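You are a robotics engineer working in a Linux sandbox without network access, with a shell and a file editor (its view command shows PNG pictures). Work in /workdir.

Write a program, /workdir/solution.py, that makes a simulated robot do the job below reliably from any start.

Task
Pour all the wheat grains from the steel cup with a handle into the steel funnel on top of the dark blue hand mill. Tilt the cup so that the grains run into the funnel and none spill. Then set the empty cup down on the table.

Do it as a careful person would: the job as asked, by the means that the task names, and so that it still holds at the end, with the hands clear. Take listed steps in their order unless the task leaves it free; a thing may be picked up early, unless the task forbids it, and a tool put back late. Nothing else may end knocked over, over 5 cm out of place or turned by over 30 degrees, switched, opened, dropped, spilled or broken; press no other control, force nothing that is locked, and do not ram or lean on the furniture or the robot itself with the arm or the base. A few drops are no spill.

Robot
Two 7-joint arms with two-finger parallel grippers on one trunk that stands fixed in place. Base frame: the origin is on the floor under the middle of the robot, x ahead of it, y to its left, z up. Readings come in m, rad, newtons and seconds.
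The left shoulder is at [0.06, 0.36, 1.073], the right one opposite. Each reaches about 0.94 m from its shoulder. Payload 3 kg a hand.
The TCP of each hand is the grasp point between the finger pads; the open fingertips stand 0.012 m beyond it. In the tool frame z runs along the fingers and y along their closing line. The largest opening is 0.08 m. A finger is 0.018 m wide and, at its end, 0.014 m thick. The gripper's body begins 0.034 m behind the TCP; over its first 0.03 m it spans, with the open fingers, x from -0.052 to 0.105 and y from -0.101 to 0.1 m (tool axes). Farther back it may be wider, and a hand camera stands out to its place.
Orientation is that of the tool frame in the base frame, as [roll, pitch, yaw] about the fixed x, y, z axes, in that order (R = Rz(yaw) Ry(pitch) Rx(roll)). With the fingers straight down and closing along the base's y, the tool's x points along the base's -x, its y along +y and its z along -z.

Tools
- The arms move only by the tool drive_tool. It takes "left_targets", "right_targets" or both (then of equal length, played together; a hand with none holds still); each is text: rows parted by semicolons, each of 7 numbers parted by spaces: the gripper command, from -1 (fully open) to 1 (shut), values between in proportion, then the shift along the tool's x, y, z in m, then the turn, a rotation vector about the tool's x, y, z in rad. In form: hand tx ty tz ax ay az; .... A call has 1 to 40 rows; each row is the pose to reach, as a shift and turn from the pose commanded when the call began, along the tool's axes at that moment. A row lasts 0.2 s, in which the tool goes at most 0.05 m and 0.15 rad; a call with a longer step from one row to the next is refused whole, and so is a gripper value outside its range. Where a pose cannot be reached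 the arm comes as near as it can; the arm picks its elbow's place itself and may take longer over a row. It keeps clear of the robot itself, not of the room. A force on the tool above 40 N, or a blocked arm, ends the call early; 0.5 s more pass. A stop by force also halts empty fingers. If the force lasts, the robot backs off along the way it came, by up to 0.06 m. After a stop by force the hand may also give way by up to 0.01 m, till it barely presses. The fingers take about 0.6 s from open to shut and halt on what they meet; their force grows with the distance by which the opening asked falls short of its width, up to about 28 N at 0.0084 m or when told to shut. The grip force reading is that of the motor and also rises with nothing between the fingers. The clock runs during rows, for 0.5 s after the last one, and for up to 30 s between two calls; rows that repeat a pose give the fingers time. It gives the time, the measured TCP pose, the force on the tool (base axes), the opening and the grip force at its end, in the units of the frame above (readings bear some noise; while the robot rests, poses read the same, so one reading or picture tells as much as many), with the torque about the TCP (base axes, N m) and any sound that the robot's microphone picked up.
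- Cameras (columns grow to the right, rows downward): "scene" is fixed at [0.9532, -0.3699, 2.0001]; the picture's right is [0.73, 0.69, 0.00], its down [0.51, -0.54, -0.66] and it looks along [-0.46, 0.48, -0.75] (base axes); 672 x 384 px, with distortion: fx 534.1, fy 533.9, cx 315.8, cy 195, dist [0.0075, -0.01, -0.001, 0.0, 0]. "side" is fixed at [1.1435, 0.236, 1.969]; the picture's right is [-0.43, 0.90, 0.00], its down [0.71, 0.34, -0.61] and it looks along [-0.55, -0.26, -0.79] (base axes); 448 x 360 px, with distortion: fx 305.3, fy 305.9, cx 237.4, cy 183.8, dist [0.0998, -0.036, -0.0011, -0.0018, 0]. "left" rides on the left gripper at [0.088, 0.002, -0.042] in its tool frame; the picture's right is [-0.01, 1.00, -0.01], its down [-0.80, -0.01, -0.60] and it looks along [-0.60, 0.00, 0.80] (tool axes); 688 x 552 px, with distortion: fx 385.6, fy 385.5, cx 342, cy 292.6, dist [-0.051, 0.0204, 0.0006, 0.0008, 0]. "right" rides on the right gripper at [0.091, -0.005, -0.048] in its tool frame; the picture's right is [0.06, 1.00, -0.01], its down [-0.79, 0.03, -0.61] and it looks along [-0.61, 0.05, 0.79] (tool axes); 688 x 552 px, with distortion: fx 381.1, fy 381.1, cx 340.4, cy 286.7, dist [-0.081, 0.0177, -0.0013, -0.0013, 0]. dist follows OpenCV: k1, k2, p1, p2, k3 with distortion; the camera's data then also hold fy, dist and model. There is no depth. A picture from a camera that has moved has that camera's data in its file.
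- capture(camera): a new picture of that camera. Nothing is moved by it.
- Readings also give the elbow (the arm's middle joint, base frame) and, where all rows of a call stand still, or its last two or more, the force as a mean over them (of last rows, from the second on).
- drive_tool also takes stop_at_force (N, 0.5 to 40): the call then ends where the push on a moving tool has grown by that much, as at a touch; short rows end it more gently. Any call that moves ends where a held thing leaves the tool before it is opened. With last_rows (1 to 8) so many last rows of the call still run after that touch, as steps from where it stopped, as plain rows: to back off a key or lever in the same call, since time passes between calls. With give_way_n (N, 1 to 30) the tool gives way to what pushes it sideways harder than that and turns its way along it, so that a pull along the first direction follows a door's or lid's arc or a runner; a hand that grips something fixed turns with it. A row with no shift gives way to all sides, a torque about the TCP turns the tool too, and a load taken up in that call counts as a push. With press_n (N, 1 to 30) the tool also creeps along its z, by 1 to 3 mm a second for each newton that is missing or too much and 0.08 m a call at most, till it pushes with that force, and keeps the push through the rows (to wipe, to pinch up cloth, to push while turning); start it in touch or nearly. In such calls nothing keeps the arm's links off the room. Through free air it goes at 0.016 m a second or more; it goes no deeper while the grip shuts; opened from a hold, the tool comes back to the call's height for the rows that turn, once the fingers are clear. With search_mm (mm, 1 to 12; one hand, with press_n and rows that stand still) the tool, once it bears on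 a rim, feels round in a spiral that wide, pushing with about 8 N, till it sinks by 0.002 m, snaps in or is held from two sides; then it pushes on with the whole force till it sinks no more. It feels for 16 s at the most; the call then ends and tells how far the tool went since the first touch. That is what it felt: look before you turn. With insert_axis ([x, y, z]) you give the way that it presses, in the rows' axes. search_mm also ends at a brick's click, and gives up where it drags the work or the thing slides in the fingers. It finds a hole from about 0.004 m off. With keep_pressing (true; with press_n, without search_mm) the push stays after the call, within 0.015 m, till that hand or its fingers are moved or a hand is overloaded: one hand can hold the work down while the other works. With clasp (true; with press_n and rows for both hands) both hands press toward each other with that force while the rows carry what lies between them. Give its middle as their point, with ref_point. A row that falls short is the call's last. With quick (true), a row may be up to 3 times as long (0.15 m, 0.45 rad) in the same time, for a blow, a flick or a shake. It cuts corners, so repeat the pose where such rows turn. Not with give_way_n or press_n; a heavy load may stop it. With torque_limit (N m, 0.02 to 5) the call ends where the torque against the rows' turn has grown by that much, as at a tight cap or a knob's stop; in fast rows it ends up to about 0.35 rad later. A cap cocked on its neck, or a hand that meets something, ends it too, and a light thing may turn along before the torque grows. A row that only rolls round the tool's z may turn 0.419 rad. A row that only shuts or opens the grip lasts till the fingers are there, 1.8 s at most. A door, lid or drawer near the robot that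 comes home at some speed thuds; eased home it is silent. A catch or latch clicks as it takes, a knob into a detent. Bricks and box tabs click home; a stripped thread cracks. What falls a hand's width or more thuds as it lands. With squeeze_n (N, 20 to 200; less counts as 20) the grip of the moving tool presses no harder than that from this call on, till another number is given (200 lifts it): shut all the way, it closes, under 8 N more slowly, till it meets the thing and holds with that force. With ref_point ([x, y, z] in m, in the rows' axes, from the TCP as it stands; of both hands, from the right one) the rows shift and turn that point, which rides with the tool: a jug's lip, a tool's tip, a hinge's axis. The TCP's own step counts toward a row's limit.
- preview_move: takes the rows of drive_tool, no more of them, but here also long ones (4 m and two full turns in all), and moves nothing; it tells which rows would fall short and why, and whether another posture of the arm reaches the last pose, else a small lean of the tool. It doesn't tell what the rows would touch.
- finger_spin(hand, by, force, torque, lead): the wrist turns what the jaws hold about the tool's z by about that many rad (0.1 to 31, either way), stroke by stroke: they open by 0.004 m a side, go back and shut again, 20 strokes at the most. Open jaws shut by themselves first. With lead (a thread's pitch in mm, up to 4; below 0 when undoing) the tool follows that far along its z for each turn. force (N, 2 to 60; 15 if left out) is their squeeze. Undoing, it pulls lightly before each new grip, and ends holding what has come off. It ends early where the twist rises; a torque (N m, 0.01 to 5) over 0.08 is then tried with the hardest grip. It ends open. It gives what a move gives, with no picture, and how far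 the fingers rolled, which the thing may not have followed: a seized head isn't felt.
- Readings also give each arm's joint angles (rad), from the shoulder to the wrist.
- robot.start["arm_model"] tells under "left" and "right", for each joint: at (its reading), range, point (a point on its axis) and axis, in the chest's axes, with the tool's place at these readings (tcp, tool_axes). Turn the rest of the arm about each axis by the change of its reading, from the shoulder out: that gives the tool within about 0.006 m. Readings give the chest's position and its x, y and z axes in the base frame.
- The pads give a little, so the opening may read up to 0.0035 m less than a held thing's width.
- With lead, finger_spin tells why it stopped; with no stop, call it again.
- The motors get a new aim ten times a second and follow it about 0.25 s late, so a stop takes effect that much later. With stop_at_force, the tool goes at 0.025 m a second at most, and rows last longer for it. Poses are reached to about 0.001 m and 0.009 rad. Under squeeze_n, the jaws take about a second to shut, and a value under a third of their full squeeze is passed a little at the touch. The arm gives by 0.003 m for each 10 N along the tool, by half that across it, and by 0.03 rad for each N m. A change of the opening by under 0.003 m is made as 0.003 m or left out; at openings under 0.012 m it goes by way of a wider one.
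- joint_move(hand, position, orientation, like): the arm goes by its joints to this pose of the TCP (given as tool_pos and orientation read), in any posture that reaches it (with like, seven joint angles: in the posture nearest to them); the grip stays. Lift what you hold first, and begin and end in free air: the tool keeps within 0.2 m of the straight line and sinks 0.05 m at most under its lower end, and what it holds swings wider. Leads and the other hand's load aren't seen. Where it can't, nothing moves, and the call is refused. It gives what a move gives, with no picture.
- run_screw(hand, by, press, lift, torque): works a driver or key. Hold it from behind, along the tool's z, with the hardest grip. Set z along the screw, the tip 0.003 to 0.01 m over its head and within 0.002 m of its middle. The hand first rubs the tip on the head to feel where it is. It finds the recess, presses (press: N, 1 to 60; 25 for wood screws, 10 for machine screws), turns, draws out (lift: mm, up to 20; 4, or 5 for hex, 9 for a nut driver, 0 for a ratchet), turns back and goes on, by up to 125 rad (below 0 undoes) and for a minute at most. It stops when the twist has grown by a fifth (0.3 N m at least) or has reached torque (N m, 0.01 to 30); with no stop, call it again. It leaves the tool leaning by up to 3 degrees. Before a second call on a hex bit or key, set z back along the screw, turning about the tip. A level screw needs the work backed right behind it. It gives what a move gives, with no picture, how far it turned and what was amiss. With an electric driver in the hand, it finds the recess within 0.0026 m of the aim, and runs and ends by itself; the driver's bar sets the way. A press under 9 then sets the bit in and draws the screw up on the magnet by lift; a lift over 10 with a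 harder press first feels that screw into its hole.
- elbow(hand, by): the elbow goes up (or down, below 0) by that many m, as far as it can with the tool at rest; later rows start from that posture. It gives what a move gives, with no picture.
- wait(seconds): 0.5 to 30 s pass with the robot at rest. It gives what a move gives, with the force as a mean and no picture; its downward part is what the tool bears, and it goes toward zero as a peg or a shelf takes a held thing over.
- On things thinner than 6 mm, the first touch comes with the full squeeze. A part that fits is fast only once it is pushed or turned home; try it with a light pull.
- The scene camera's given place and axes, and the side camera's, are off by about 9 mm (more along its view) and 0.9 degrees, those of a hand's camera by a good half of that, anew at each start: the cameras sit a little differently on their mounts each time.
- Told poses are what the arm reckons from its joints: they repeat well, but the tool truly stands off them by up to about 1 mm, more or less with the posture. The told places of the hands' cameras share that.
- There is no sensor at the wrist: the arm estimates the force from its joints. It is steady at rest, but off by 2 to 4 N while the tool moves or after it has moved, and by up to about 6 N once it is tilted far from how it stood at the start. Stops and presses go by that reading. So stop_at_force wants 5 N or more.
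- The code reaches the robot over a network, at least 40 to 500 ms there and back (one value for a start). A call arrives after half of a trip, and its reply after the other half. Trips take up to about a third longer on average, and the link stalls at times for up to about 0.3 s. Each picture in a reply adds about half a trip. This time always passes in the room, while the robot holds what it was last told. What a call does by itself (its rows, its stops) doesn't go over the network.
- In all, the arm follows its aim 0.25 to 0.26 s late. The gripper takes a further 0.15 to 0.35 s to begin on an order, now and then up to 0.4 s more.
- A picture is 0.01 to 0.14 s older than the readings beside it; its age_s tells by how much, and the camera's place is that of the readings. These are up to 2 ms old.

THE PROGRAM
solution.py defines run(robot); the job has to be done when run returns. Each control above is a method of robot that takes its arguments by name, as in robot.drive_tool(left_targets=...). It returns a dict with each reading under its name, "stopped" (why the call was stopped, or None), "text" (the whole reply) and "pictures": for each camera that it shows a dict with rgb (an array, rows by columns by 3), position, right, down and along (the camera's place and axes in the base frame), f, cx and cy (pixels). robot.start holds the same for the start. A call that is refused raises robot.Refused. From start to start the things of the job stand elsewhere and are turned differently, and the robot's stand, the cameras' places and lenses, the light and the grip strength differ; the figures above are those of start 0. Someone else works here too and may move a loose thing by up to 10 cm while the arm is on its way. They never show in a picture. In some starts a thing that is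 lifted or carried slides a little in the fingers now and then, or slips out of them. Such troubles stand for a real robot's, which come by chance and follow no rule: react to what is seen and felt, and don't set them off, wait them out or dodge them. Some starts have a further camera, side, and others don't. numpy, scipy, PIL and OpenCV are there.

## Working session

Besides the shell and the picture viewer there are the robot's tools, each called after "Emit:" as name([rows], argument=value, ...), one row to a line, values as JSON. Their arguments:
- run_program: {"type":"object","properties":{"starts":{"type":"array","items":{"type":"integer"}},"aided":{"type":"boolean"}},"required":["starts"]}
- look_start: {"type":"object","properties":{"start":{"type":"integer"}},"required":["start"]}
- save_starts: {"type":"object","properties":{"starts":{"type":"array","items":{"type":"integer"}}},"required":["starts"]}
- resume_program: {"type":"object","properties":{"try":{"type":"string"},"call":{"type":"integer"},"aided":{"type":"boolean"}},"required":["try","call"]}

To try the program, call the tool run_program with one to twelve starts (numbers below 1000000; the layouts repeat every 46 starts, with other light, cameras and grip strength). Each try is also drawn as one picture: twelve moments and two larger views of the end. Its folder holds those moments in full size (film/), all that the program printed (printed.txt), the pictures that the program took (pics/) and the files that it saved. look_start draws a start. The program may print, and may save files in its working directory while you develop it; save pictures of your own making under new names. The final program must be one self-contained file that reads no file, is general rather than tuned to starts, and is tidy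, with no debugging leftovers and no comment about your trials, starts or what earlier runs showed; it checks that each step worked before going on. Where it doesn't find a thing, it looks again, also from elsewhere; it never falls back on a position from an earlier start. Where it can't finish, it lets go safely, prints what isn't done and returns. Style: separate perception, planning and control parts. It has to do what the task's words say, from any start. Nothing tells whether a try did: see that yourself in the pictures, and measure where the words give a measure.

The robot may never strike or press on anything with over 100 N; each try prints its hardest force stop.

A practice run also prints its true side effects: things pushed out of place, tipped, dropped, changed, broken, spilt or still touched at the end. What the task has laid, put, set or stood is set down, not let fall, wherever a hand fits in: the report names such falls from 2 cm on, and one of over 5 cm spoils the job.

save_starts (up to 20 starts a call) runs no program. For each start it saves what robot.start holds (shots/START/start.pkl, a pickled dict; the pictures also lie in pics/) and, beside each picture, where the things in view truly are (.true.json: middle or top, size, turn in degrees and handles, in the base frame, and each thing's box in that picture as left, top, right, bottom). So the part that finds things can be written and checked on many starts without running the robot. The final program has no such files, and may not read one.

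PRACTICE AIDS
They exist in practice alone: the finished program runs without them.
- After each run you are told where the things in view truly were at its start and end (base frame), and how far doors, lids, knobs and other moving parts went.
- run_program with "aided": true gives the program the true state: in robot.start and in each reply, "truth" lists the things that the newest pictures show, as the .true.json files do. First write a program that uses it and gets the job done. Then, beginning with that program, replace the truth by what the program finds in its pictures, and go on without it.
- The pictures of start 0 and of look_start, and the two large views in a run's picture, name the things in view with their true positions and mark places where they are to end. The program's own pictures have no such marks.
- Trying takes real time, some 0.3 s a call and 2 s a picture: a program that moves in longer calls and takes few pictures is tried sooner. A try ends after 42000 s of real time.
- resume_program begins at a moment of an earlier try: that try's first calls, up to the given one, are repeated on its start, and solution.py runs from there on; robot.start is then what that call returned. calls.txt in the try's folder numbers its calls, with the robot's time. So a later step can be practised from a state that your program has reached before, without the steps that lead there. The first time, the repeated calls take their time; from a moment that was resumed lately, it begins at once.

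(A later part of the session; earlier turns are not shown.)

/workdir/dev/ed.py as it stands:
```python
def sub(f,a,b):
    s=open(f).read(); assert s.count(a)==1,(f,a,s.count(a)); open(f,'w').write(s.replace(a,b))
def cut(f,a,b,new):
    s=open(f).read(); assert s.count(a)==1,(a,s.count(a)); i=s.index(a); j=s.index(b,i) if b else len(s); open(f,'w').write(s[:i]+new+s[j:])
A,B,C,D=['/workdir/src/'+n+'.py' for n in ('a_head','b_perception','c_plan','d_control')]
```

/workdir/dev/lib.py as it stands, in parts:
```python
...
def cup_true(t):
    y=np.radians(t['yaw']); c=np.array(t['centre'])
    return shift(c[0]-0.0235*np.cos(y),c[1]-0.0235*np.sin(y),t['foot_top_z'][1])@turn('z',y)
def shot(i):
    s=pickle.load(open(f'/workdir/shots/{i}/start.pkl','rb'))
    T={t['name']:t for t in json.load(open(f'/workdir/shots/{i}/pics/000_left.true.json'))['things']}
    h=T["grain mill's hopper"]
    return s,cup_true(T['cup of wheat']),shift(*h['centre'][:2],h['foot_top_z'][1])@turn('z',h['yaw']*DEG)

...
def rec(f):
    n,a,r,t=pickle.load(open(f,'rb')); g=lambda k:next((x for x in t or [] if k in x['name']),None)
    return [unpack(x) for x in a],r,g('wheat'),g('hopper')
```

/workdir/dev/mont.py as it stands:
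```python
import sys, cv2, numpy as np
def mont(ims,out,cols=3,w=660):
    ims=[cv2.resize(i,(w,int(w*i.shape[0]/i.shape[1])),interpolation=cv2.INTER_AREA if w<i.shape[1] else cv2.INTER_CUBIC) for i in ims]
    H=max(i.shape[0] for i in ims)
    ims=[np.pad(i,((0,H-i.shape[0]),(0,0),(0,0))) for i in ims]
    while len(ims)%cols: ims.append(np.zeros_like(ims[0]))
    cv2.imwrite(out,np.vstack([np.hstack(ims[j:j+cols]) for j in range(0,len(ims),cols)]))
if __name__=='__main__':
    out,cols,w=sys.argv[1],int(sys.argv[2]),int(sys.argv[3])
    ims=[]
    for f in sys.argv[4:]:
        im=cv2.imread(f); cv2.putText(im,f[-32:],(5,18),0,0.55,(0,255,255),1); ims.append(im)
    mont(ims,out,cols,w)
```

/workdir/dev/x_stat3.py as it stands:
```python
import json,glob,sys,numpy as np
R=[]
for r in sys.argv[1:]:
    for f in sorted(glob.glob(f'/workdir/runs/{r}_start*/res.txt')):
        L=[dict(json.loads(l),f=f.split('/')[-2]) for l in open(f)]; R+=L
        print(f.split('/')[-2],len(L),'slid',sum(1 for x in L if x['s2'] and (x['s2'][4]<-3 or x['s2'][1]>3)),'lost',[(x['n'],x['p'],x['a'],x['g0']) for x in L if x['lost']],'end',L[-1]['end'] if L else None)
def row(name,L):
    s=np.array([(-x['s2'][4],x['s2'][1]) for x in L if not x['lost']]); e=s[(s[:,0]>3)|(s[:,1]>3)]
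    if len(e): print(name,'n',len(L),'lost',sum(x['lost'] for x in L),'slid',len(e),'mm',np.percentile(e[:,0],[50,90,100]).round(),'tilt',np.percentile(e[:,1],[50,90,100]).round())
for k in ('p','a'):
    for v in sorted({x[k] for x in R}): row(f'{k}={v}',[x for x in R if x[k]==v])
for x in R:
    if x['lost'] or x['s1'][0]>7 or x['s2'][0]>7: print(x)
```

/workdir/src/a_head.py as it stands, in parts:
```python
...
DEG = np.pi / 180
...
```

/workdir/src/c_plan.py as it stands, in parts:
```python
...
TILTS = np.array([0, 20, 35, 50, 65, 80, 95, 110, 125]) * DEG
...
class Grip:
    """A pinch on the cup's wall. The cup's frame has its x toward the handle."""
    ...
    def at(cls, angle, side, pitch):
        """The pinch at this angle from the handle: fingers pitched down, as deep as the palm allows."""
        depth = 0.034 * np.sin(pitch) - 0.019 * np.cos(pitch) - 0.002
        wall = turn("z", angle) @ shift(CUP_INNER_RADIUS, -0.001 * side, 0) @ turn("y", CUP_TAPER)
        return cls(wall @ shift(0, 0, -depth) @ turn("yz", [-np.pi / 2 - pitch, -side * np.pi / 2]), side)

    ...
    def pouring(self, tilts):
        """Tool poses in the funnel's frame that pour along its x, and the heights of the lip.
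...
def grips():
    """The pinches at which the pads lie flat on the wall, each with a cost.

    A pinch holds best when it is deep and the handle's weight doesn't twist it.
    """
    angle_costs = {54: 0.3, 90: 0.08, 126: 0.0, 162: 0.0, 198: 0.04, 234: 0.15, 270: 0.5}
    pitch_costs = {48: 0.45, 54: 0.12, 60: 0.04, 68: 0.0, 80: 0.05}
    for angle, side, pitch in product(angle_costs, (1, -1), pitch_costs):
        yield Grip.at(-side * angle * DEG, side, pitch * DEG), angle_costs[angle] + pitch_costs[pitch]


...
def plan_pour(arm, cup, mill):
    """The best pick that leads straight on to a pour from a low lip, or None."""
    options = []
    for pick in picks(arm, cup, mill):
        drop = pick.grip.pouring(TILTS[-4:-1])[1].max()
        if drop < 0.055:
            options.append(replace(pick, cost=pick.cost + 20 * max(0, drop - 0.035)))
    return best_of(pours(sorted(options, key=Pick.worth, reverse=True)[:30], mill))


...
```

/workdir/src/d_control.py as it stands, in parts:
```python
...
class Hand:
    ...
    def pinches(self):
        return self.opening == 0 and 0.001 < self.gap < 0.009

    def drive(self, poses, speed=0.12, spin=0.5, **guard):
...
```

Emit:
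run_program(starts=[0,3,4,5,8,12,14,15,16,20,24,27], aided=true)

```text
start 0: the program ran to its end; ended at 1312 s after 805 calls; force stops 0; side effects: the hand isn't clear of wheat cup; picture: runs/015_start0/film.png
truly, at the start (base frame, m): cup of wheat middle [0.795, 0.213, 0.907], turned -48.0 degrees; grain mill's hopper middle [0.749, -0.159, 1.182], turned 3.0 degrees
truly, at the end (base frame, m): cup of wheat middle [0.791, 0.207, 0.907], turned -80.0 degrees; grain mill's hopper middle [0.749, -0.159, 1.182], turned 3.0 degrees; kitchen scale middle [0.543, 0.074, 0.873], turned -155.0 degrees; kitchen scale tare button middle [0.456, 0.128, 0.883], slid to -0.0 (shut 0.0, open 0.002); yellow bowl middle [1.019, 0.018, 0.899], turned 35.0 degrees; grain mill crank middle [0.663, -0.163, 1.032], turned to 0.0 degrees (shut 0.0, open 360.0); burr screw middle [0.862, -0.154, 1.074], turned to 0.0 degrees (shut 0.0, open 90.0)
truly, parts that move: kitchen scale tare button slides from 0 (shut) to 2 (open) mm: -0 at the start, -0 to -0 on the way, -0 at the end; grain mill crank turns from 0 (shut) to 360 (open) degrees: 0 at the start, 0 to 0 on the way, 0 at the end; burr screw turns from 0 (shut) to 90 (open) degrees: 0 at the start, 0 to 0 on the way, 0 at the end; grain mill crank grip turns from 0 (shut) to 360 (open) degrees: 0 at the start, 0 to 0 on the way, 0 at the end

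start 3: the program ran to its end; ended at 1285 s after 809 calls; force stops 0; side effects: the hand isn't clear of wheat cup; picture: runs/015_start3/film.png
truly, at the start (base frame, m): cup of wheat middle [0.683, 0.232, 0.908], turned 67.0 degrees; grain mill's hopper middle [0.753, -0.345, 1.183], turned 3.0 degrees
truly, at the end (base frame, m): cup of wheat middle [0.682, 0.232, 0.908], turned 67.0 degrees; grain mill's hopper middle [0.753, -0.345, 1.183], turned 3.0 degrees; kitchen scale tare button middle [0.513, -0.05, 0.884], slid to -0.0 (shut 0.0, open 0.002); yellow bowl middle [0.956, 0.036, 0.9], turned 54.0 degrees; kitchen scale middle [0.579, -0.128, 0.874], turned -172.0 degrees
truly, parts that move: kitchen scale tare button slides from 0 (shut) to 2 (open) mm: -0 at the start, -0 to -0 on the way, -0 at the end

start 4: the program ran to its end; ended at 1281 s after 789 calls; force stops 0; side effects: the hand isn't clear of wheat cup; picture: runs/015_start4/film.png
truly, at the start (base frame, m): cup of wheat middle [0.775, 0.228, 0.893], turned -15.0 degrees; grain mill's hopper middle [0.611, -0.264, 1.168], turned -41.0 degrees
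truly, at the end (base frame, m): cup of wheat middle [0.774, 0.227, 0.893], turned -15.0 degrees; grain mill's hopper middle [0.611, -0.264, 1.168], turned -41.0 degrees; kitchen scale tare button middle [0.574, 0.16, 0.869], slid to -0.0 (shut 0.0, open 0.002); kitchen scale middle [0.591, 0.059, 0.859], turned 157.0 degrees
truly, parts that move: kitchen scale tare button slides from 0 (shut) to 2 (open) mm: -0 at the start, -0 to -0 on the way, -0 at the end

start 5: the program ran to its end; ended at 1330 s after 804 calls; force stops 0; side effects: the hand isn't clear of wheat cup; picture: runs/015_start5/film.png
truly, at the start (base frame, m): cup of wheat middle [0.704, 0.084, 0.904], turned -44.0 degrees; grain mill's hopper middle [0.735, -0.132, 1.179], turned 1.0 degrees
truly, at the end (base frame, m): cup of wheat middle [0.703, 0.101, 0.904], turned -8.0 degrees; grain mill's hopper middle [0.735, -0.132, 1.179], turned 1.0 degrees; kitchen scale middle [0.492, 0.125, 0.87], turned -154.0 degrees; grain mill crank middle [0.649, -0.134, 1.03], turned to 0.0 degrees (shut 0.0, open 360.0); grain mill crank grip middle [0.595, -0.135, 0.932], turned to 0.0 degrees (shut 0.0, open 360.0); kitchen scale tare button middle [0.404, 0.177, 0.881], slid to -0.0 (shut 0.0, open 0.002); yellow bowl middle [0.982, 0.08, 0.897], turned 56.0 degrees; burr screw middle [0.848, -0.13, 1.072], turned to 0.0 degrees (shut 0.0, open 90.0); table left south drawer middle [0.813, -0.145, 0.734], slid to 0.0 (shut 0.0, open 0.288)
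truly, parts that move: kitchen scale tare button slides from 0 (shut) to 2 (open) mm: -0 at the start, -0 to -0 on the way, -0 at the end; grain mill crank turns from 0 (shut) to 360 (open) degrees: 0 at the start, 0 to 0 on the way, 0 at the end; grain mill crank grip turns from 0 (shut) to 360 (open) degrees: 0 at the start, 0 to 0 on the way, 0 at the end; burr screw turns from 0 (shut) to 90 (open) degrees: 0 at the start, 0 to 0 on the way, 0 at the end; table left south drawer slides from 0 (shut) to 288 (open) mm: 0 at the start, 0 to 0 on the way, 0 at the end

start 8: the program ran to its end; ended at 1305 s after 789 calls; force stops 0; side effects: the hand isn't clear of wheat cup; picture: runs/015_start8/film.png
truly, at the start (base frame, m): cup of wheat middle [0.675, 0.248, 0.899], turned 76.0 degrees; grain mill's hopper middle [0.667, -0.213, 1.174], turned 5.0 degrees
truly, at the end (base frame, m): cup of wheat middle [0.659, 0.249, 0.899], turned 112.0 degrees; grain mill's hopper middle [0.667, -0.213, 1.174], turned 5.0 degrees; yellow bowl middle [0.903, -0.04, 0.891], turned -13.0 degrees; kitchen scale middle [0.403, -0.017, 0.865], turned -175.0 degrees; kitchen scale tare button middle [0.341, 0.064, 0.875], slid to -0.0 (shut 0.0, open 0.002); burr screw middle [0.78, -0.202, 1.066], turned to 0.0 degrees (shut 0.0, open 90.0); grain mill crank middle [0.582, -0.221, 1.024], turned to 0.0 degrees (shut 0.0, open 360.0)
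truly, parts that move: grain mill crank turns from 0 (shut) to 360 (open) degrees: 0 at the start, 0 to 0 on the way, 0 at the end; kitchen scale tare button slides from 0 (shut) to 2 (open) mm: -0 at the start, -0 to -0 on the way, -0 at the end; burr screw turns from 0 (shut) to 90 (open) degrees: 0 at the start, 0 to 0 on the way, 0 at the end; grain mill crank grip turns from 0 (shut) to 360 (open) degrees: 0 at the start, 0 to 0 on the way, 0 at the end

start 12: the program ran to its end; ended at 1362 s after 797 calls; force stops 0; side effects: the hand isn't clear of wheat cup; picture: runs/015_start12/film.png
truly, at the start (base frame, m): cup of wheat middle [0.657, 0.144, 0.907], turned 118.0 degrees; grain mill's hopper middle [0.651, -0.207, 1.182], turned -6.0 degrees
truly, at the end (base frame, m): cup of wheat middle [0.682, 0.141, 0.907], turned 47.0 degrees; grain mill's hopper middle [0.651, -0.207, 1.182], turned -6.0 degrees; yellow bowl middle [0.844, 0.094, 0.9], turned 30.0 degrees; kitchen scale tare button middle [0.499, 0.117, 0.883], slid to -0.0 (shut 0.0, open 0.002); kitchen scale middle [0.47, 0.019, 0.873], turned 131.0 degrees; grain mill crank middle [0.565, -0.198, 1.032], turned to 0.0 degrees (shut 0.0, open 360.0); grain mill crank grip middle [0.512, -0.192, 0.934], turned to 0.0 degrees (shut 0.0, open 360.0); burr screw middle [0.763, -0.219, 1.074], turned to 0.0 degrees (shut 0.0, open 90.0); ball of dough middle [1.087, 0.064, 0.894], turned -5.0 degrees
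truly, parts that move: grain mill crank turns from 0 (shut) to 360 (open) degrees: 0 at the start, 0 to 0 on the way, 0 at the end; burr screw turns from 0 (shut) to 90 (open) degrees: 0 at the start, 0 to 0 on the way, 0 at the end; kitchen scale tare button slides from 0 (shut) to 2 (open) mm: -0 at the start, -0 to -0 on the way, -0 at the end; grain mill crank grip turns from 0 (shut) to 360 (open) degrees: 0 at the start, 0 to 0 on the way, 0 at the end

start 14: the program ran to its end; ended at 1431 s after 802 calls; force stops 0; side effects: the hand isn't clear of wheat cup; picture: runs/015_start14/film.png
truly, at the start (base frame, m): cup of wheat middle [0.519, 0.458, 0.893], turned 130.0 degrees; grain mill's hopper middle [0.673, -0.18, 1.168], turned -4.0 degrees
truly, at the end (base frame, m): cup of wheat middle [0.511, 0.447, 0.893], turned 165.0 degrees; grain mill's hopper middle [0.673, -0.18, 1.168], turned -4.0 degrees; kitchen scale tare button middle [0.518, 0.186, 0.869], slid to -0.0 (shut 0.0, open 0.002); table right north drawer middle [0.785, 0.328, 0.723], slid to 0.0 (shut 0.0, open 0.288); kitchen scale middle [0.51, 0.084, 0.859], turned 143.0 degrees; yellow bowl middle [0.89, 0.175, 0.886], turned -15.0 degrees
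truly, parts that move: kitchen scale tare button slides from 0 (shut) to 2 (open) mm: -0 at the start, -0 to -0 on the way, -0 at the end; table right north drawer slides from 0 (shut) to 288 (open) mm: 0 at the start, 0 to 0 on the way, 0 at the end

start 15: the program ran to its end; ended at 1365 s after 787 calls; force stops 0; side effects: the hand isn't clear of wheat cup; picture: runs/015_start15/film.png
truly, at the start (base frame, m): cup of wheat middle [0.489, 0.533, 0.902], turned 52.0 degrees; grain mill's hopper middle [0.7, -0.087, 1.177], turned 3.0 degrees
truly, at the end (base frame, m): cup of wheat middle [0.451, 0.522, 0.902], turned 159.0 degrees; grain mill's hopper middle [0.7, -0.087, 1.177], turned 3.0 degrees; kitchen scale tare button middle [0.502, 0.259, 0.878], slid to -0.0 (shut 0.0, open 0.002); table right north drawer middle [0.753, 0.431, 0.732], slid to 0.0 (shut 0.0, open 0.288); kitchen scale middle [0.512, 0.157, 0.868], turned 153.0 degrees; yellow bowl middle [0.857, 0.349, 0.894], turned -29.0 degrees
truly, parts that move: kitchen scale tare button slides from 0 (shut) to 2 (open) mm: -0 at the start, -0 to -0 on the way, -0 at the end; table right north drawer slides from 0 (shut) to 288 (open) mm: 0 at the start, 0 to 0 on the way, 0 at the end

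start 16: the program ran to its end; ended at 1468 s after 800 calls; force stops 0; side effects: the hand isn't clear of wheat cup; picture: runs/015_start16/film.png
truly, at the start (base frame, m): cup of wheat middle [0.597, 0.386, 0.895], turned -97.0 degrees; grain mill's hopper middle [0.643, -0.243, 1.17], turned -4.0 degrees
truly, at the end (base frame, m): cup of wheat middle [0.595, 0.387, 0.895], turned -99.0 degrees; grain mill's hopper middle [0.643, -0.243, 1.17], turned -4.0 degrees; yellow bowl middle [0.833, 0.184, 0.888], turned 27.0 degrees; kitchen scale middle [0.493, 0.058, 0.861], turned -134.0 degrees; kitchen scale tare button middle [0.393, 0.078, 0.871], slid to -0.0 (shut 0.0, open 0.002)
truly, parts that move: kitchen scale tare button slides from 0 (shut) to 2 (open) mm: -0 at the start, -0 to -0 on the way, -0 at the end

start 20: the program ran to its end; ended at 1455 s after 789 calls; force stops 0; side effects: the hand isn't clear of wheat cup; picture: runs/015_start20/film.png
truly, at the start (base frame, m): cup of wheat middle [0.77, 0.167, 0.901], turned -92.0 degrees; grain mill's hopper middle [0.733, -0.075, 1.176], turned 3.0 degrees
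truly, at the end (base frame, m): cup of wheat middle [0.786, 0.208, 0.901], turned 52.0 degrees; grain mill's hopper middle [0.733, -0.075, 1.176], turned 3.0 degrees; yellow bowl middle [0.884, 0.066, 0.894], turned -35.0 degrees; kitchen scale middle [0.482, 0.163, 0.867], turned -176.0 degrees; burr screw middle [0.845, -0.069, 1.068], turned to 0.0 degrees (shut 0.0, open 90.0); kitchen scale tare button middle [0.421, 0.245, 0.877], slid to -0.0 (shut 0.0, open 0.002); grain mill crank middle [0.647, -0.08, 1.026], turned to 0.0 degrees (shut 0.0, open 360.0); grain mill crank grip middle [0.593, -0.083, 0.928], turned to 0.0 degrees (shut 0.0, open 360.0); table left south drawer middle [0.811, -0.085, 0.731], slid to 0.0 (shut 0.0, open 0.288); dough board middle [1.183, 0.263, 0.864], turned 56.0 degrees
truly, parts that move: grain mill crank turns from 0 (shut) to 360 (open) degrees: 0 at the start, 0 to 0 on the way, 0 at the end; kitchen scale tare button slides from 0 (shut) to 2 (open) mm: -0 at the start, -0 to -0 on the way, -0 at the end; burr screw turns from 0 (shut) to 90 (open) degrees: 0 at the start, 0 to 0 on the way, 0 at the end; grain mill crank grip turns from 0 (shut) to 360 (open) degrees: 0 at the start, 0 to 0 on the way, 0 at the end; table left south drawer slides from 0 (shut) to 288 (open) mm: 0 at the start, 0 to 0 on the way, 0 at the end

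start 24: the program ran to its end; ended at 1289 s after 799 calls; force stops 0; side effects: the hand isn't clear of wheat cup; picture: runs/015_start24/film.png
truly, at the start (base frame, m): cup of wheat middle [0.694, 0.148, 0.901], turned -138.0 degrees; grain mill's hopper middle [0.686, -0.085, 1.176], turned 1.0 degrees
truly, at the end (base frame, m): cup of wheat middle [0.709, 0.145, 0.901], turned -102.0 degrees; grain mill's hopper middle [0.686, -0.085, 1.176], turned 1.0 degrees; kitchen scale middle [0.49, 0.149, 0.867], turned -136.0 degrees; yellow bowl middle [0.833, 0.3, 0.894], turned 53.0 degrees; grain mill crank middle [0.6, -0.087, 1.026], turned to 0.0 degrees (shut 0.0, open 360.0); grain mill crank grip middle [0.546, -0.089, 0.928], turned to 0.0 degrees (shut 0.0, open 360.0); kitchen scale tare button middle [0.391, 0.172, 0.877], slid to -0.0 (shut 0.0, open 0.002); burr screw middle [0.799, -0.083, 1.068], turned to 0.0 degrees (shut 0.0, open 90.0); table left south drawer middle [0.764, -0.098, 0.731], slid to 0.0 (shut 0.0, open 0.288)
truly, parts that move: burr screw turns from 0 (shut) to 90 (open) degrees: 0 at the start, 0 to 0 on the way, 0 at the end; grain mill crank turns from 0 (shut) to 360 (open) degrees: 0 at the start, 0 to 0 on the way, 0 at the end; kitchen scale tare button slides from 0 (shut) to 2 (open) mm: -0 at the start, -0 to -0 on the way, -0 at the end; grain mill crank grip turns from 0 (shut) to 360 (open) degrees: 0 at the start, 0 to 0 on the way, 0 at the end; table left south drawer slides from 0 (shut) to 288 (open) mm: 0 at the start, 0 to 0 on the way, 0 at the end

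start 27: the program ran to its end; ended at 1298 s after 797 calls; force stops 0; side effects: the hand isn't clear of wheat cup; picture: runs/015_start27/film.png
truly, at the start (base frame, m): cup of wheat middle [0.637, 0.286, 0.905], turned 104.0 degrees; grain mill's hopper middle [0.741, -0.16, 1.18], turned 4.0 degrees
truly, at the end (base frame, m): cup of wheat middle [0.649, 0.279, 0.905], turned 68.0 degrees; grain mill's hopper middle [0.741, -0.16, 1.18], turned 4.0 degrees; kitchen scale tare button middle [0.489, 0.241, 0.881], slid to -0.0 (shut 0.0, open 0.002); kitchen scale middle [0.489, 0.139, 0.871], turned 147.0 degrees; yellow bowl middle [1.003, 0.038, 0.898], turned 18.0 degrees; grain mill crank middle [0.655, -0.167, 1.03], turned to 0.0 degrees (shut 0.0, open 360.0); grain mill crank grip middle [0.601, -0.171, 0.932], turned to 0.0 degrees (shut 0.0, open 360.0)
truly, parts that move: kitchen scale tare button slides from 0 (shut) to 2 (open) mm: -0 at the start, -0 to -0 on the way, -0 at the end; grain mill crank turns from 0 (shut) to 360 (open) degrees: 0 at the start, 0 to 0 on the way, 0 at the end; burr screw turns from 0 (shut) to 90 (open) degrees: 0 at the start, 0 to 0 on the way, 0 at the end; grain mill crank grip turns from 0 (shut) to 360 (open) degrees: 0 at the start, 0 to 0 on the way, 0 at the end
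```

```bash
cd /workdir; python3 dev/x_stat3.py 015
```

```text
015_start0 130 slid 38 lost [] end 0
015_start12 130 slid 38 lost [] end 0
015_start14 130 slid 35 lost [] end 0
015_start15 130 slid 0 lost [] end 0
015_start16 130 slid 32 lost [] end 0
015_start20 130 slid 0 lost [] end 0
015_start24 130 slid 52 lost [] end 0
015_start27 130 slid 37 lost [] end 0
015_start3 130 slid 49 lost [] end 0
015_start4 130 slid 0 lost [] end 0
015_start5 130 slid 45 lost [] end 0
015_start8 130 slid 0 lost [] end 0
p=60 n 378 lost 0 slid 85 mm [ 6. 10. 19.] tilt [4. 6. 8.]
p=70 n 389 lost 0 slid 90 mm [ 8. 14. 20.] tilt [2. 5. 8.]
p=80 n 398 lost 0 slid 76 mm [ 8. 15. 26.] tilt [2. 4. 8.]
p=88 n 395 lost 0 slid 75 mm [ 8. 14. 20.] tilt [ 2.  5. 10.]
a=54 n 106 lost 0 slid 15 mm [ 9. 18. 22.] tilt [ 5.  8. 10.]
a=90 n 394 lost 0 slid 74 mm [ 9. 14. 19.] tilt [4. 6. 8.]
a=126 n 588 lost 0 slid 120 mm [ 8. 14. 22.] tilt [2. 4. 8.]
a=162 n 378 lost 0 slid 91 mm [ 6. 12. 20.] tilt [2. 5. 7.]
a=198 n 94 lost 0 slid 26 mm [ 6. 13. 26.] tilt [1. 6. 8.]
{'n': 56, 'p': 70, 'a': 90, 'side': 1, 'g0': 2.7, 'lost': False, 's1': [9.9, 19, 11.2, 1.3, -15.2], 's2': [3.0, 3, -0.8, -1.1, -7.9], 'end': 0, 'f': '015_start16'}
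{'n': 108, 'p': 80, 'a': 162, 'side': 1, 'g0': 3.0, 'lost': False, 's1': [13.2, 28, 13.3, 5.0, -28.3], 's2': [3.0, 1, -0.5, 1.3, -5.8], 'end': 0, 'f': '015_start16'}
{'n': 8, 'p': 80, 'a': 90, 'side': 1, 'g0': 2.9, 'lost': False, 's1': [12.5, 27, 12.9, 2.9, -17.3], 's2': [2.9, 1, -0.5, 0.2, -6.4], 'end': 0, 'f': '015_start24'}
{'n': 59, 'p': 80, 'a': 162, 'side': -1, 'g0': 3.0, 'lost': False, 's1': [14.0, 30, 15.8, -6.2, -29.0], 's2': [3.0, 2, -0.5, -1.3, -5.7], 'end': 0, 'f': '015_start5'}
```

```bash
cd /workdir/dev && cat > /tmp/e.py <<'EOF'
from ed import *
sub(C,'angle_costs = {54: 0.3, 90: 0.08, 126: 0.0, 162: 0.0, 198: 0.04, 234: 0.15, 270: 0.5}','angle_costs = {54: 0.15, 90: 0.04, 126: 0.0, 162: 0.0, 198: 0.04, 234: 0.15, 270: 0.5}')
sub(C,'pitch_costs = {48: 0.45, 54: 0.12, 60: 0.04, 68: 0.0, 80: 0.05}','pitch_costs = {48: 0.7, 54: 0.45, 62: 0.25, 71: 0.1, 80: 0.0}')
sub(C,'20 * max(0, drop - 0.035)','20 * max(0, drop - 0.044)')
sub(D,'''        return self.opening == 0 and 0.001 < self.gap < 0.009
''','''        return self.opening == 0 and self.gap > 0.001
''')
EOF
./py /tmp/e.py; cat t_plan.py; cat > /tmp/d.py <<'EOF'
from lib import *
np.set_printoptions(precision=0,suppress=True,linewidth=200)
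for a in range(54,271,36):
    print(a,[ (Grip.at(a*DEG,-1,p*DEG).pouring(TILTS[-5:])[1]*1000) for p in (62,71,80)])
for d in sorted(glob.glob('/workdir/runs/01[23]_*')):
    i=int(d.split('start')[-1]); c0=shot(i)[1]
    P=[]
    for f in sorted(glob.glob(d+'/rec/00[1-8]*')):
        c=rec(f)[2]
        if c: P.append(round(norm(cup_true(c)[:3,3]-c0[:3,3])*1000))
    print(i,max(P),end='; ')
EOF
./py /tmp/d.py
```

```text
from lib import *
def d(p): return p and '%s ease %.2f cost %.2f side %2d pitch %d ang %d'%(p.arm.name[0],p.ease,p.cost,p.grip.side,round(np.arcsin(-p.grip.tool[2,2])/DEG),round(-p.grip.side*bearing(p.grip.tool[:3,3])/DEG)%360)+(' drop %.3f'%p.grip.pouring(TILTS[-4:-1])[1].max() if p.spot is None else ' spot %s'%p.spot[:2,3].round(2))
for i in map(int,sys.argv[1:]):
    s,cup,mill=shot(i); arms=[Arm(s,n) for n in HANDS]; table=bare_table(start_views(s)['left'],mill)
    t=time.time(); p=plan(arms,arms[1],cup,mill,table,0.2); t=time.time()-t
    print('%2d %4.1fs'%(i,t),d(p),'=>' if p and p.spot is not None else '',d(plan_pour(arms[1],p.spot,mill)) if p and p.spot is not None else '', '(direct: %s)'%d(plan_pour(arms[1],cup,mill)) if p and p.spot is not None else '',flush=True)
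54 [array([56., 35., 22., 37., 55.]), array([56., 35., 28., 40., 55.]), array([56., 35., 34., 43., 58.])]
90 [array([67., 52., 43., 37., 55.]), array([67., 52., 43., 40., 55.]), array([67., 52., 43., 43., 58.])]
126 [array([85., 76., 64., 58., 55.]), array([85., 76., 64., 58., 55.]), array([85., 76., 64., 58., 58.])]
162 [array([76., 67., 55., 49., 55.]), array([76., 67., 55., 49., 55.]), array([76., 67., 55., 49., 58.])]
198 [array([56., 35., 22., 37., 55.]), array([56., 35., 28., 40., 55.]), array([56., 35., 34., 43., 58.])]
234 [array([56., 35., 22., 37., 55.]), array([56., 35., 28., 40., 55.]), array([56., 35., 34., 43., 58.])]
270 [array([56., 35., 22., 37., 55.]), array([56., 35., 28., 40., 55.]), array([56., 35., 34., 43., 58.])]
0 3; 10 4; 11 2; 20 1; 22 5; 24 2; 29 3; 3 4; 31 1; 33 4; 4 2; 5 1; 1 1; 12 0; 13 1; 14 1; 15 1; 16 1; 2 2; 33 2; 6 1; 7 1; 8 1; 9 2; 
```

```bash
cd /workdir/dev && (timeout 560 ./py t_plan.py $(seq 0 16) > /tmp/p1.txt 2>&1 & timeout 560 ./py t_plan.py $(seq 17 33) > /tmp/p2.txt 2>&1; wait); cat /tmp/p1.txt /tmp/p2.txt | cut -c1-230
```

```text
 0 14.1s l ease 1.00 cost 0.51 side -1 pitch 62 ang 236 spot [0.47 0.32] => r ease 1.00 cost 0.09 side -1 pitch 79 ang 200 drop 0.043 (direct: None)
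 1  3.0s l ease 1.00 cost 0.39 side -1 pitch 79 ang 236 spot [0.46 0.01] => r ease 1.00 cost 0.07 side -1 pitch 79 ang 200 drop 0.043 (direct: None)
 2  0.7s r ease 1.00 cost 0.09 side -1 pitch 79 ang 200 drop 0.043   
 3  3.6s l ease 1.00 cost 0.36 side -1 pitch 79 ang 128 spot [0.46 0.16] => r ease 1.00 cost 0.15 side -1 pitch 79 ang 200 drop 0.043 (direct: r ease 1.00 cost 0.45 side -1 pitch 62 ang 56 drop 0.037)
 4  9.2s l ease 1.00 cost 0.32 side -1 pitch 79 ang 164 spot [ 0.43 -0.07] => r ease 1.00 cost 0.11 side  1 pitch 79 ang 200 drop 0.043 (direct: None)
 5 26.5s l ease 1.00 cost 0.37 side  1 pitch 79 ang 164 spot [ 0.46 -0.08] => r ease 0.92 cost 0.08 side -1 pitch 79 ang 200 drop 0.043 (direct: None)
 6  7.2s l ease 1.00 cost 0.30 side  1 pitch 79 ang 128 spot [ 0.44 -0.03] => r ease 1.00 cost 0.08 side -1 pitch 79 ang 200 drop 0.043 (direct: None)
 7  2.7s l ease 1.00 cost 0.28 side  1 pitch 79 ang 128 spot [ 0.64 -0.05] => r ease 1.00 cost 0.07 side -1 pitch 79 ang 200 drop 0.043 (direct: None)
 8  5.3s r ease 1.00 cost 0.46 side -1 pitch 62 ang 56 drop 0.037   
 9  4.4s l ease 1.00 cost 0.46 side  1 pitch 62 ang 200 spot [0.38 0.26] => r ease 1.00 cost 0.09 side -1 pitch 79 ang 200 drop 0.043 (direct: r ease 0.78 cost 0.64 side -1 pitch 54 ang 56 drop 0.035)
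10  9.5s l ease 1.00 cost 0.70 side -1 pitch 54 ang 236 spot [0.49 0.28] => r ease 1.00 cost 0.14 side -1 pitch 79 ang 200 drop 0.043 (direct: None)
11  1.1s r ease 1.00 cost 0.07 side -1 pitch 79 ang 200 drop 0.043   
12  2.5s l ease 1.00 cost 0.34 side  1 pitch 79 ang 128 spot [0.45 0.22] => r ease 1.00 cost 0.12 side -1 pitch 79 ang 200 drop 0.043 (direct: r ease 0.15 cost 0.25 side -1 pitch 79 ang 56 drop 0.043)
13  3.6s l ease 1.00 cost 0.34 side  1 pitch 79 ang 200 spot [0.46 0.19] => r ease 1.00 cost 0.09 side -1 pitch 79 ang 200 drop 0.043 (direct: None)
14  5.8s l ease 1.00 cost 0.35 side -1 pitch 79 ang 200 spot [0.42 0.24] => r ease 1.00 cost 0.12 side -1 pitch 79 ang 200 drop 0.043 (direct: None)
15  3.5s l ease 0.96 cost 0.44 side  1 pitch 70 ang 236 spot [0.4  0.29] => r ease 1.00 cost 0.09 side -1 pitch 79 ang 200 drop 0.043 (direct: None)
16  6.4s l ease 0.99 cost 0.38 side  1 pitch 70 ang 200 spot [0.44 0.27] => r ease 1.00 cost 0.10 side -1 pitch 79 ang 200 drop 0.043 (direct: None)
17  3.6s l ease 1.00 cost 0.41 side -1 pitch 70 ang 164 spot [0.44 0.21] => r ease 1.00 cost 0.12 side -1 pitch 79 ang 200 drop 0.043 (direct: None)
18  7.0s l ease 1.00 cost 0.36 side -1 pitch 79 ang 92 spot [ 0.43 -0.01] => r ease 1.00 cost 0.11 side  1 pitch 79 ang 200 drop 0.043 (direct: None)
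19  3.4s l ease 1.00 cost 0.36 side -1 pitch 79 ang 200 spot [0.43 0.24] => r ease 1.00 cost 0.13 side -1 pitch 79 ang 200 drop 0.043 (direct: None)
20 23.8s l ease 1.00 cost 0.39 side  1 pitch 79 ang 128 spot [ 0.47 -0.03] => r ease 1.00 cost 0.17 side -1 pitch 70 ang 200 drop 0.040 (direct: None)
21  6.5s l ease 0.94 cost 0.37 side -1 pitch 79 ang 200 spot [0.42 0.26] => r ease 1.00 cost 0.13 side -1 pitch 79 ang 200 drop 0.043 (direct: None)
22 11.4s l ease 1.00 cost 0.38 side -1 pitch 79 ang 164 spot [ 0.48 -0.07] => r ease 0.93 cost 0.07 side -1 pitch 79 ang 200 drop 0.043 (direct: r ease 1.00 cost 0.46 side -1 pitch 62 ang 56 drop 0.037)
23  7.5s l ease 1.00 cost 0.28 side -1 pitch 79 ang 164 spot [0.63 0.18] => r ease 1.00 cost 0.08 side -1 pitch 79 ang 200 drop 0.043 (direct: None)
24  2.1s l ease 1.00 cost 0.31 side  1 pitch 79 ang 128 spot [0.4  0.04] => r ease 1.00 cost 0.08 side -1 pitch 79 ang 200 drop 0.043 (direct: r ease 1.00 cost 0.64 side -1 pitch 54 ang 236 drop 0.035)
25 27.7s l ease 1.00 cost 0.39 side -1 pitch 79 ang 164 spot [ 0.46 -0.  ] => r ease 0.92 cost 0.07 side -1 pitch 79 ang 200 drop 0.043 (direct: None)
26  5.4s l ease 1.00 cost 0.51 side  1 pitch 70 ang 236 spot [0.53 0.2 ] => r ease 1.00 cost 0.12 side  1 pitch 79 ang 200 drop 0.043 (direct: None)
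27  5.7s l ease 1.00 cost 0.31 side  1 pitch 79 ang 128 spot [0.64 0.03] => r ease 1.00 cost 0.08 side -1 pitch 79 ang 200 drop 0.043 (direct: r ease 0.81 cost 0.30 side -1 pitch 70 ang 56 drop 0.040)
28  2.7s l ease 1.00 cost 0.30 side  1 pitch 79 ang 164 spot [0.44 0.03] => r ease 0.99 cost 0.07 side -1 pitch 79 ang 200 drop 0.043 (direct: None)
29  1.8s l ease 1.00 cost 0.29 side -1 pitch 79 ang 164 spot [0.69 0.09] => r ease 1.00 cost 0.08 side -1 pitch 79 ang 200 drop 0.043 (direct: r ease 0.06 cost 0.53 side -1 pitch 54 ang 200 drop 0.035)
30  3.1s l ease 1.00 cost 0.30 side  1 pitch 79 ang 164 spot [0.42 0.03] => r ease 0.98 cost 0.07 side -1 pitch 79 ang 200 drop 0.043 (direct: None)
31 13.7s l ease 1.00 cost 0.34 side -1 pitch 79 ang 128 spot [0.45 0.01] => r ease 0.97 cost 0.07 side -1 pitch 79 ang 200 drop 0.043 (direct: r ease 0.52 cost 0.46 side -1 pitch 62 ang 56 drop 0.037)
32  7.9s l ease 1.00 cost 0.29 side -1 pitch 79 ang 164 spot [ 0.42 -0.  ] => r ease 1.00 cost 0.07 side -1 pitch 79 ang 200 drop 0.043 (direct: None)
33 20.9s l ease 0.46 cost 0.83 side -1 pitch 62 ang 272 spot [ 0.46 -0.02] => r ease 0.88 cost 0.08 side -1 pitch 79 ang 200 drop 0.043 (direct: None)
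```

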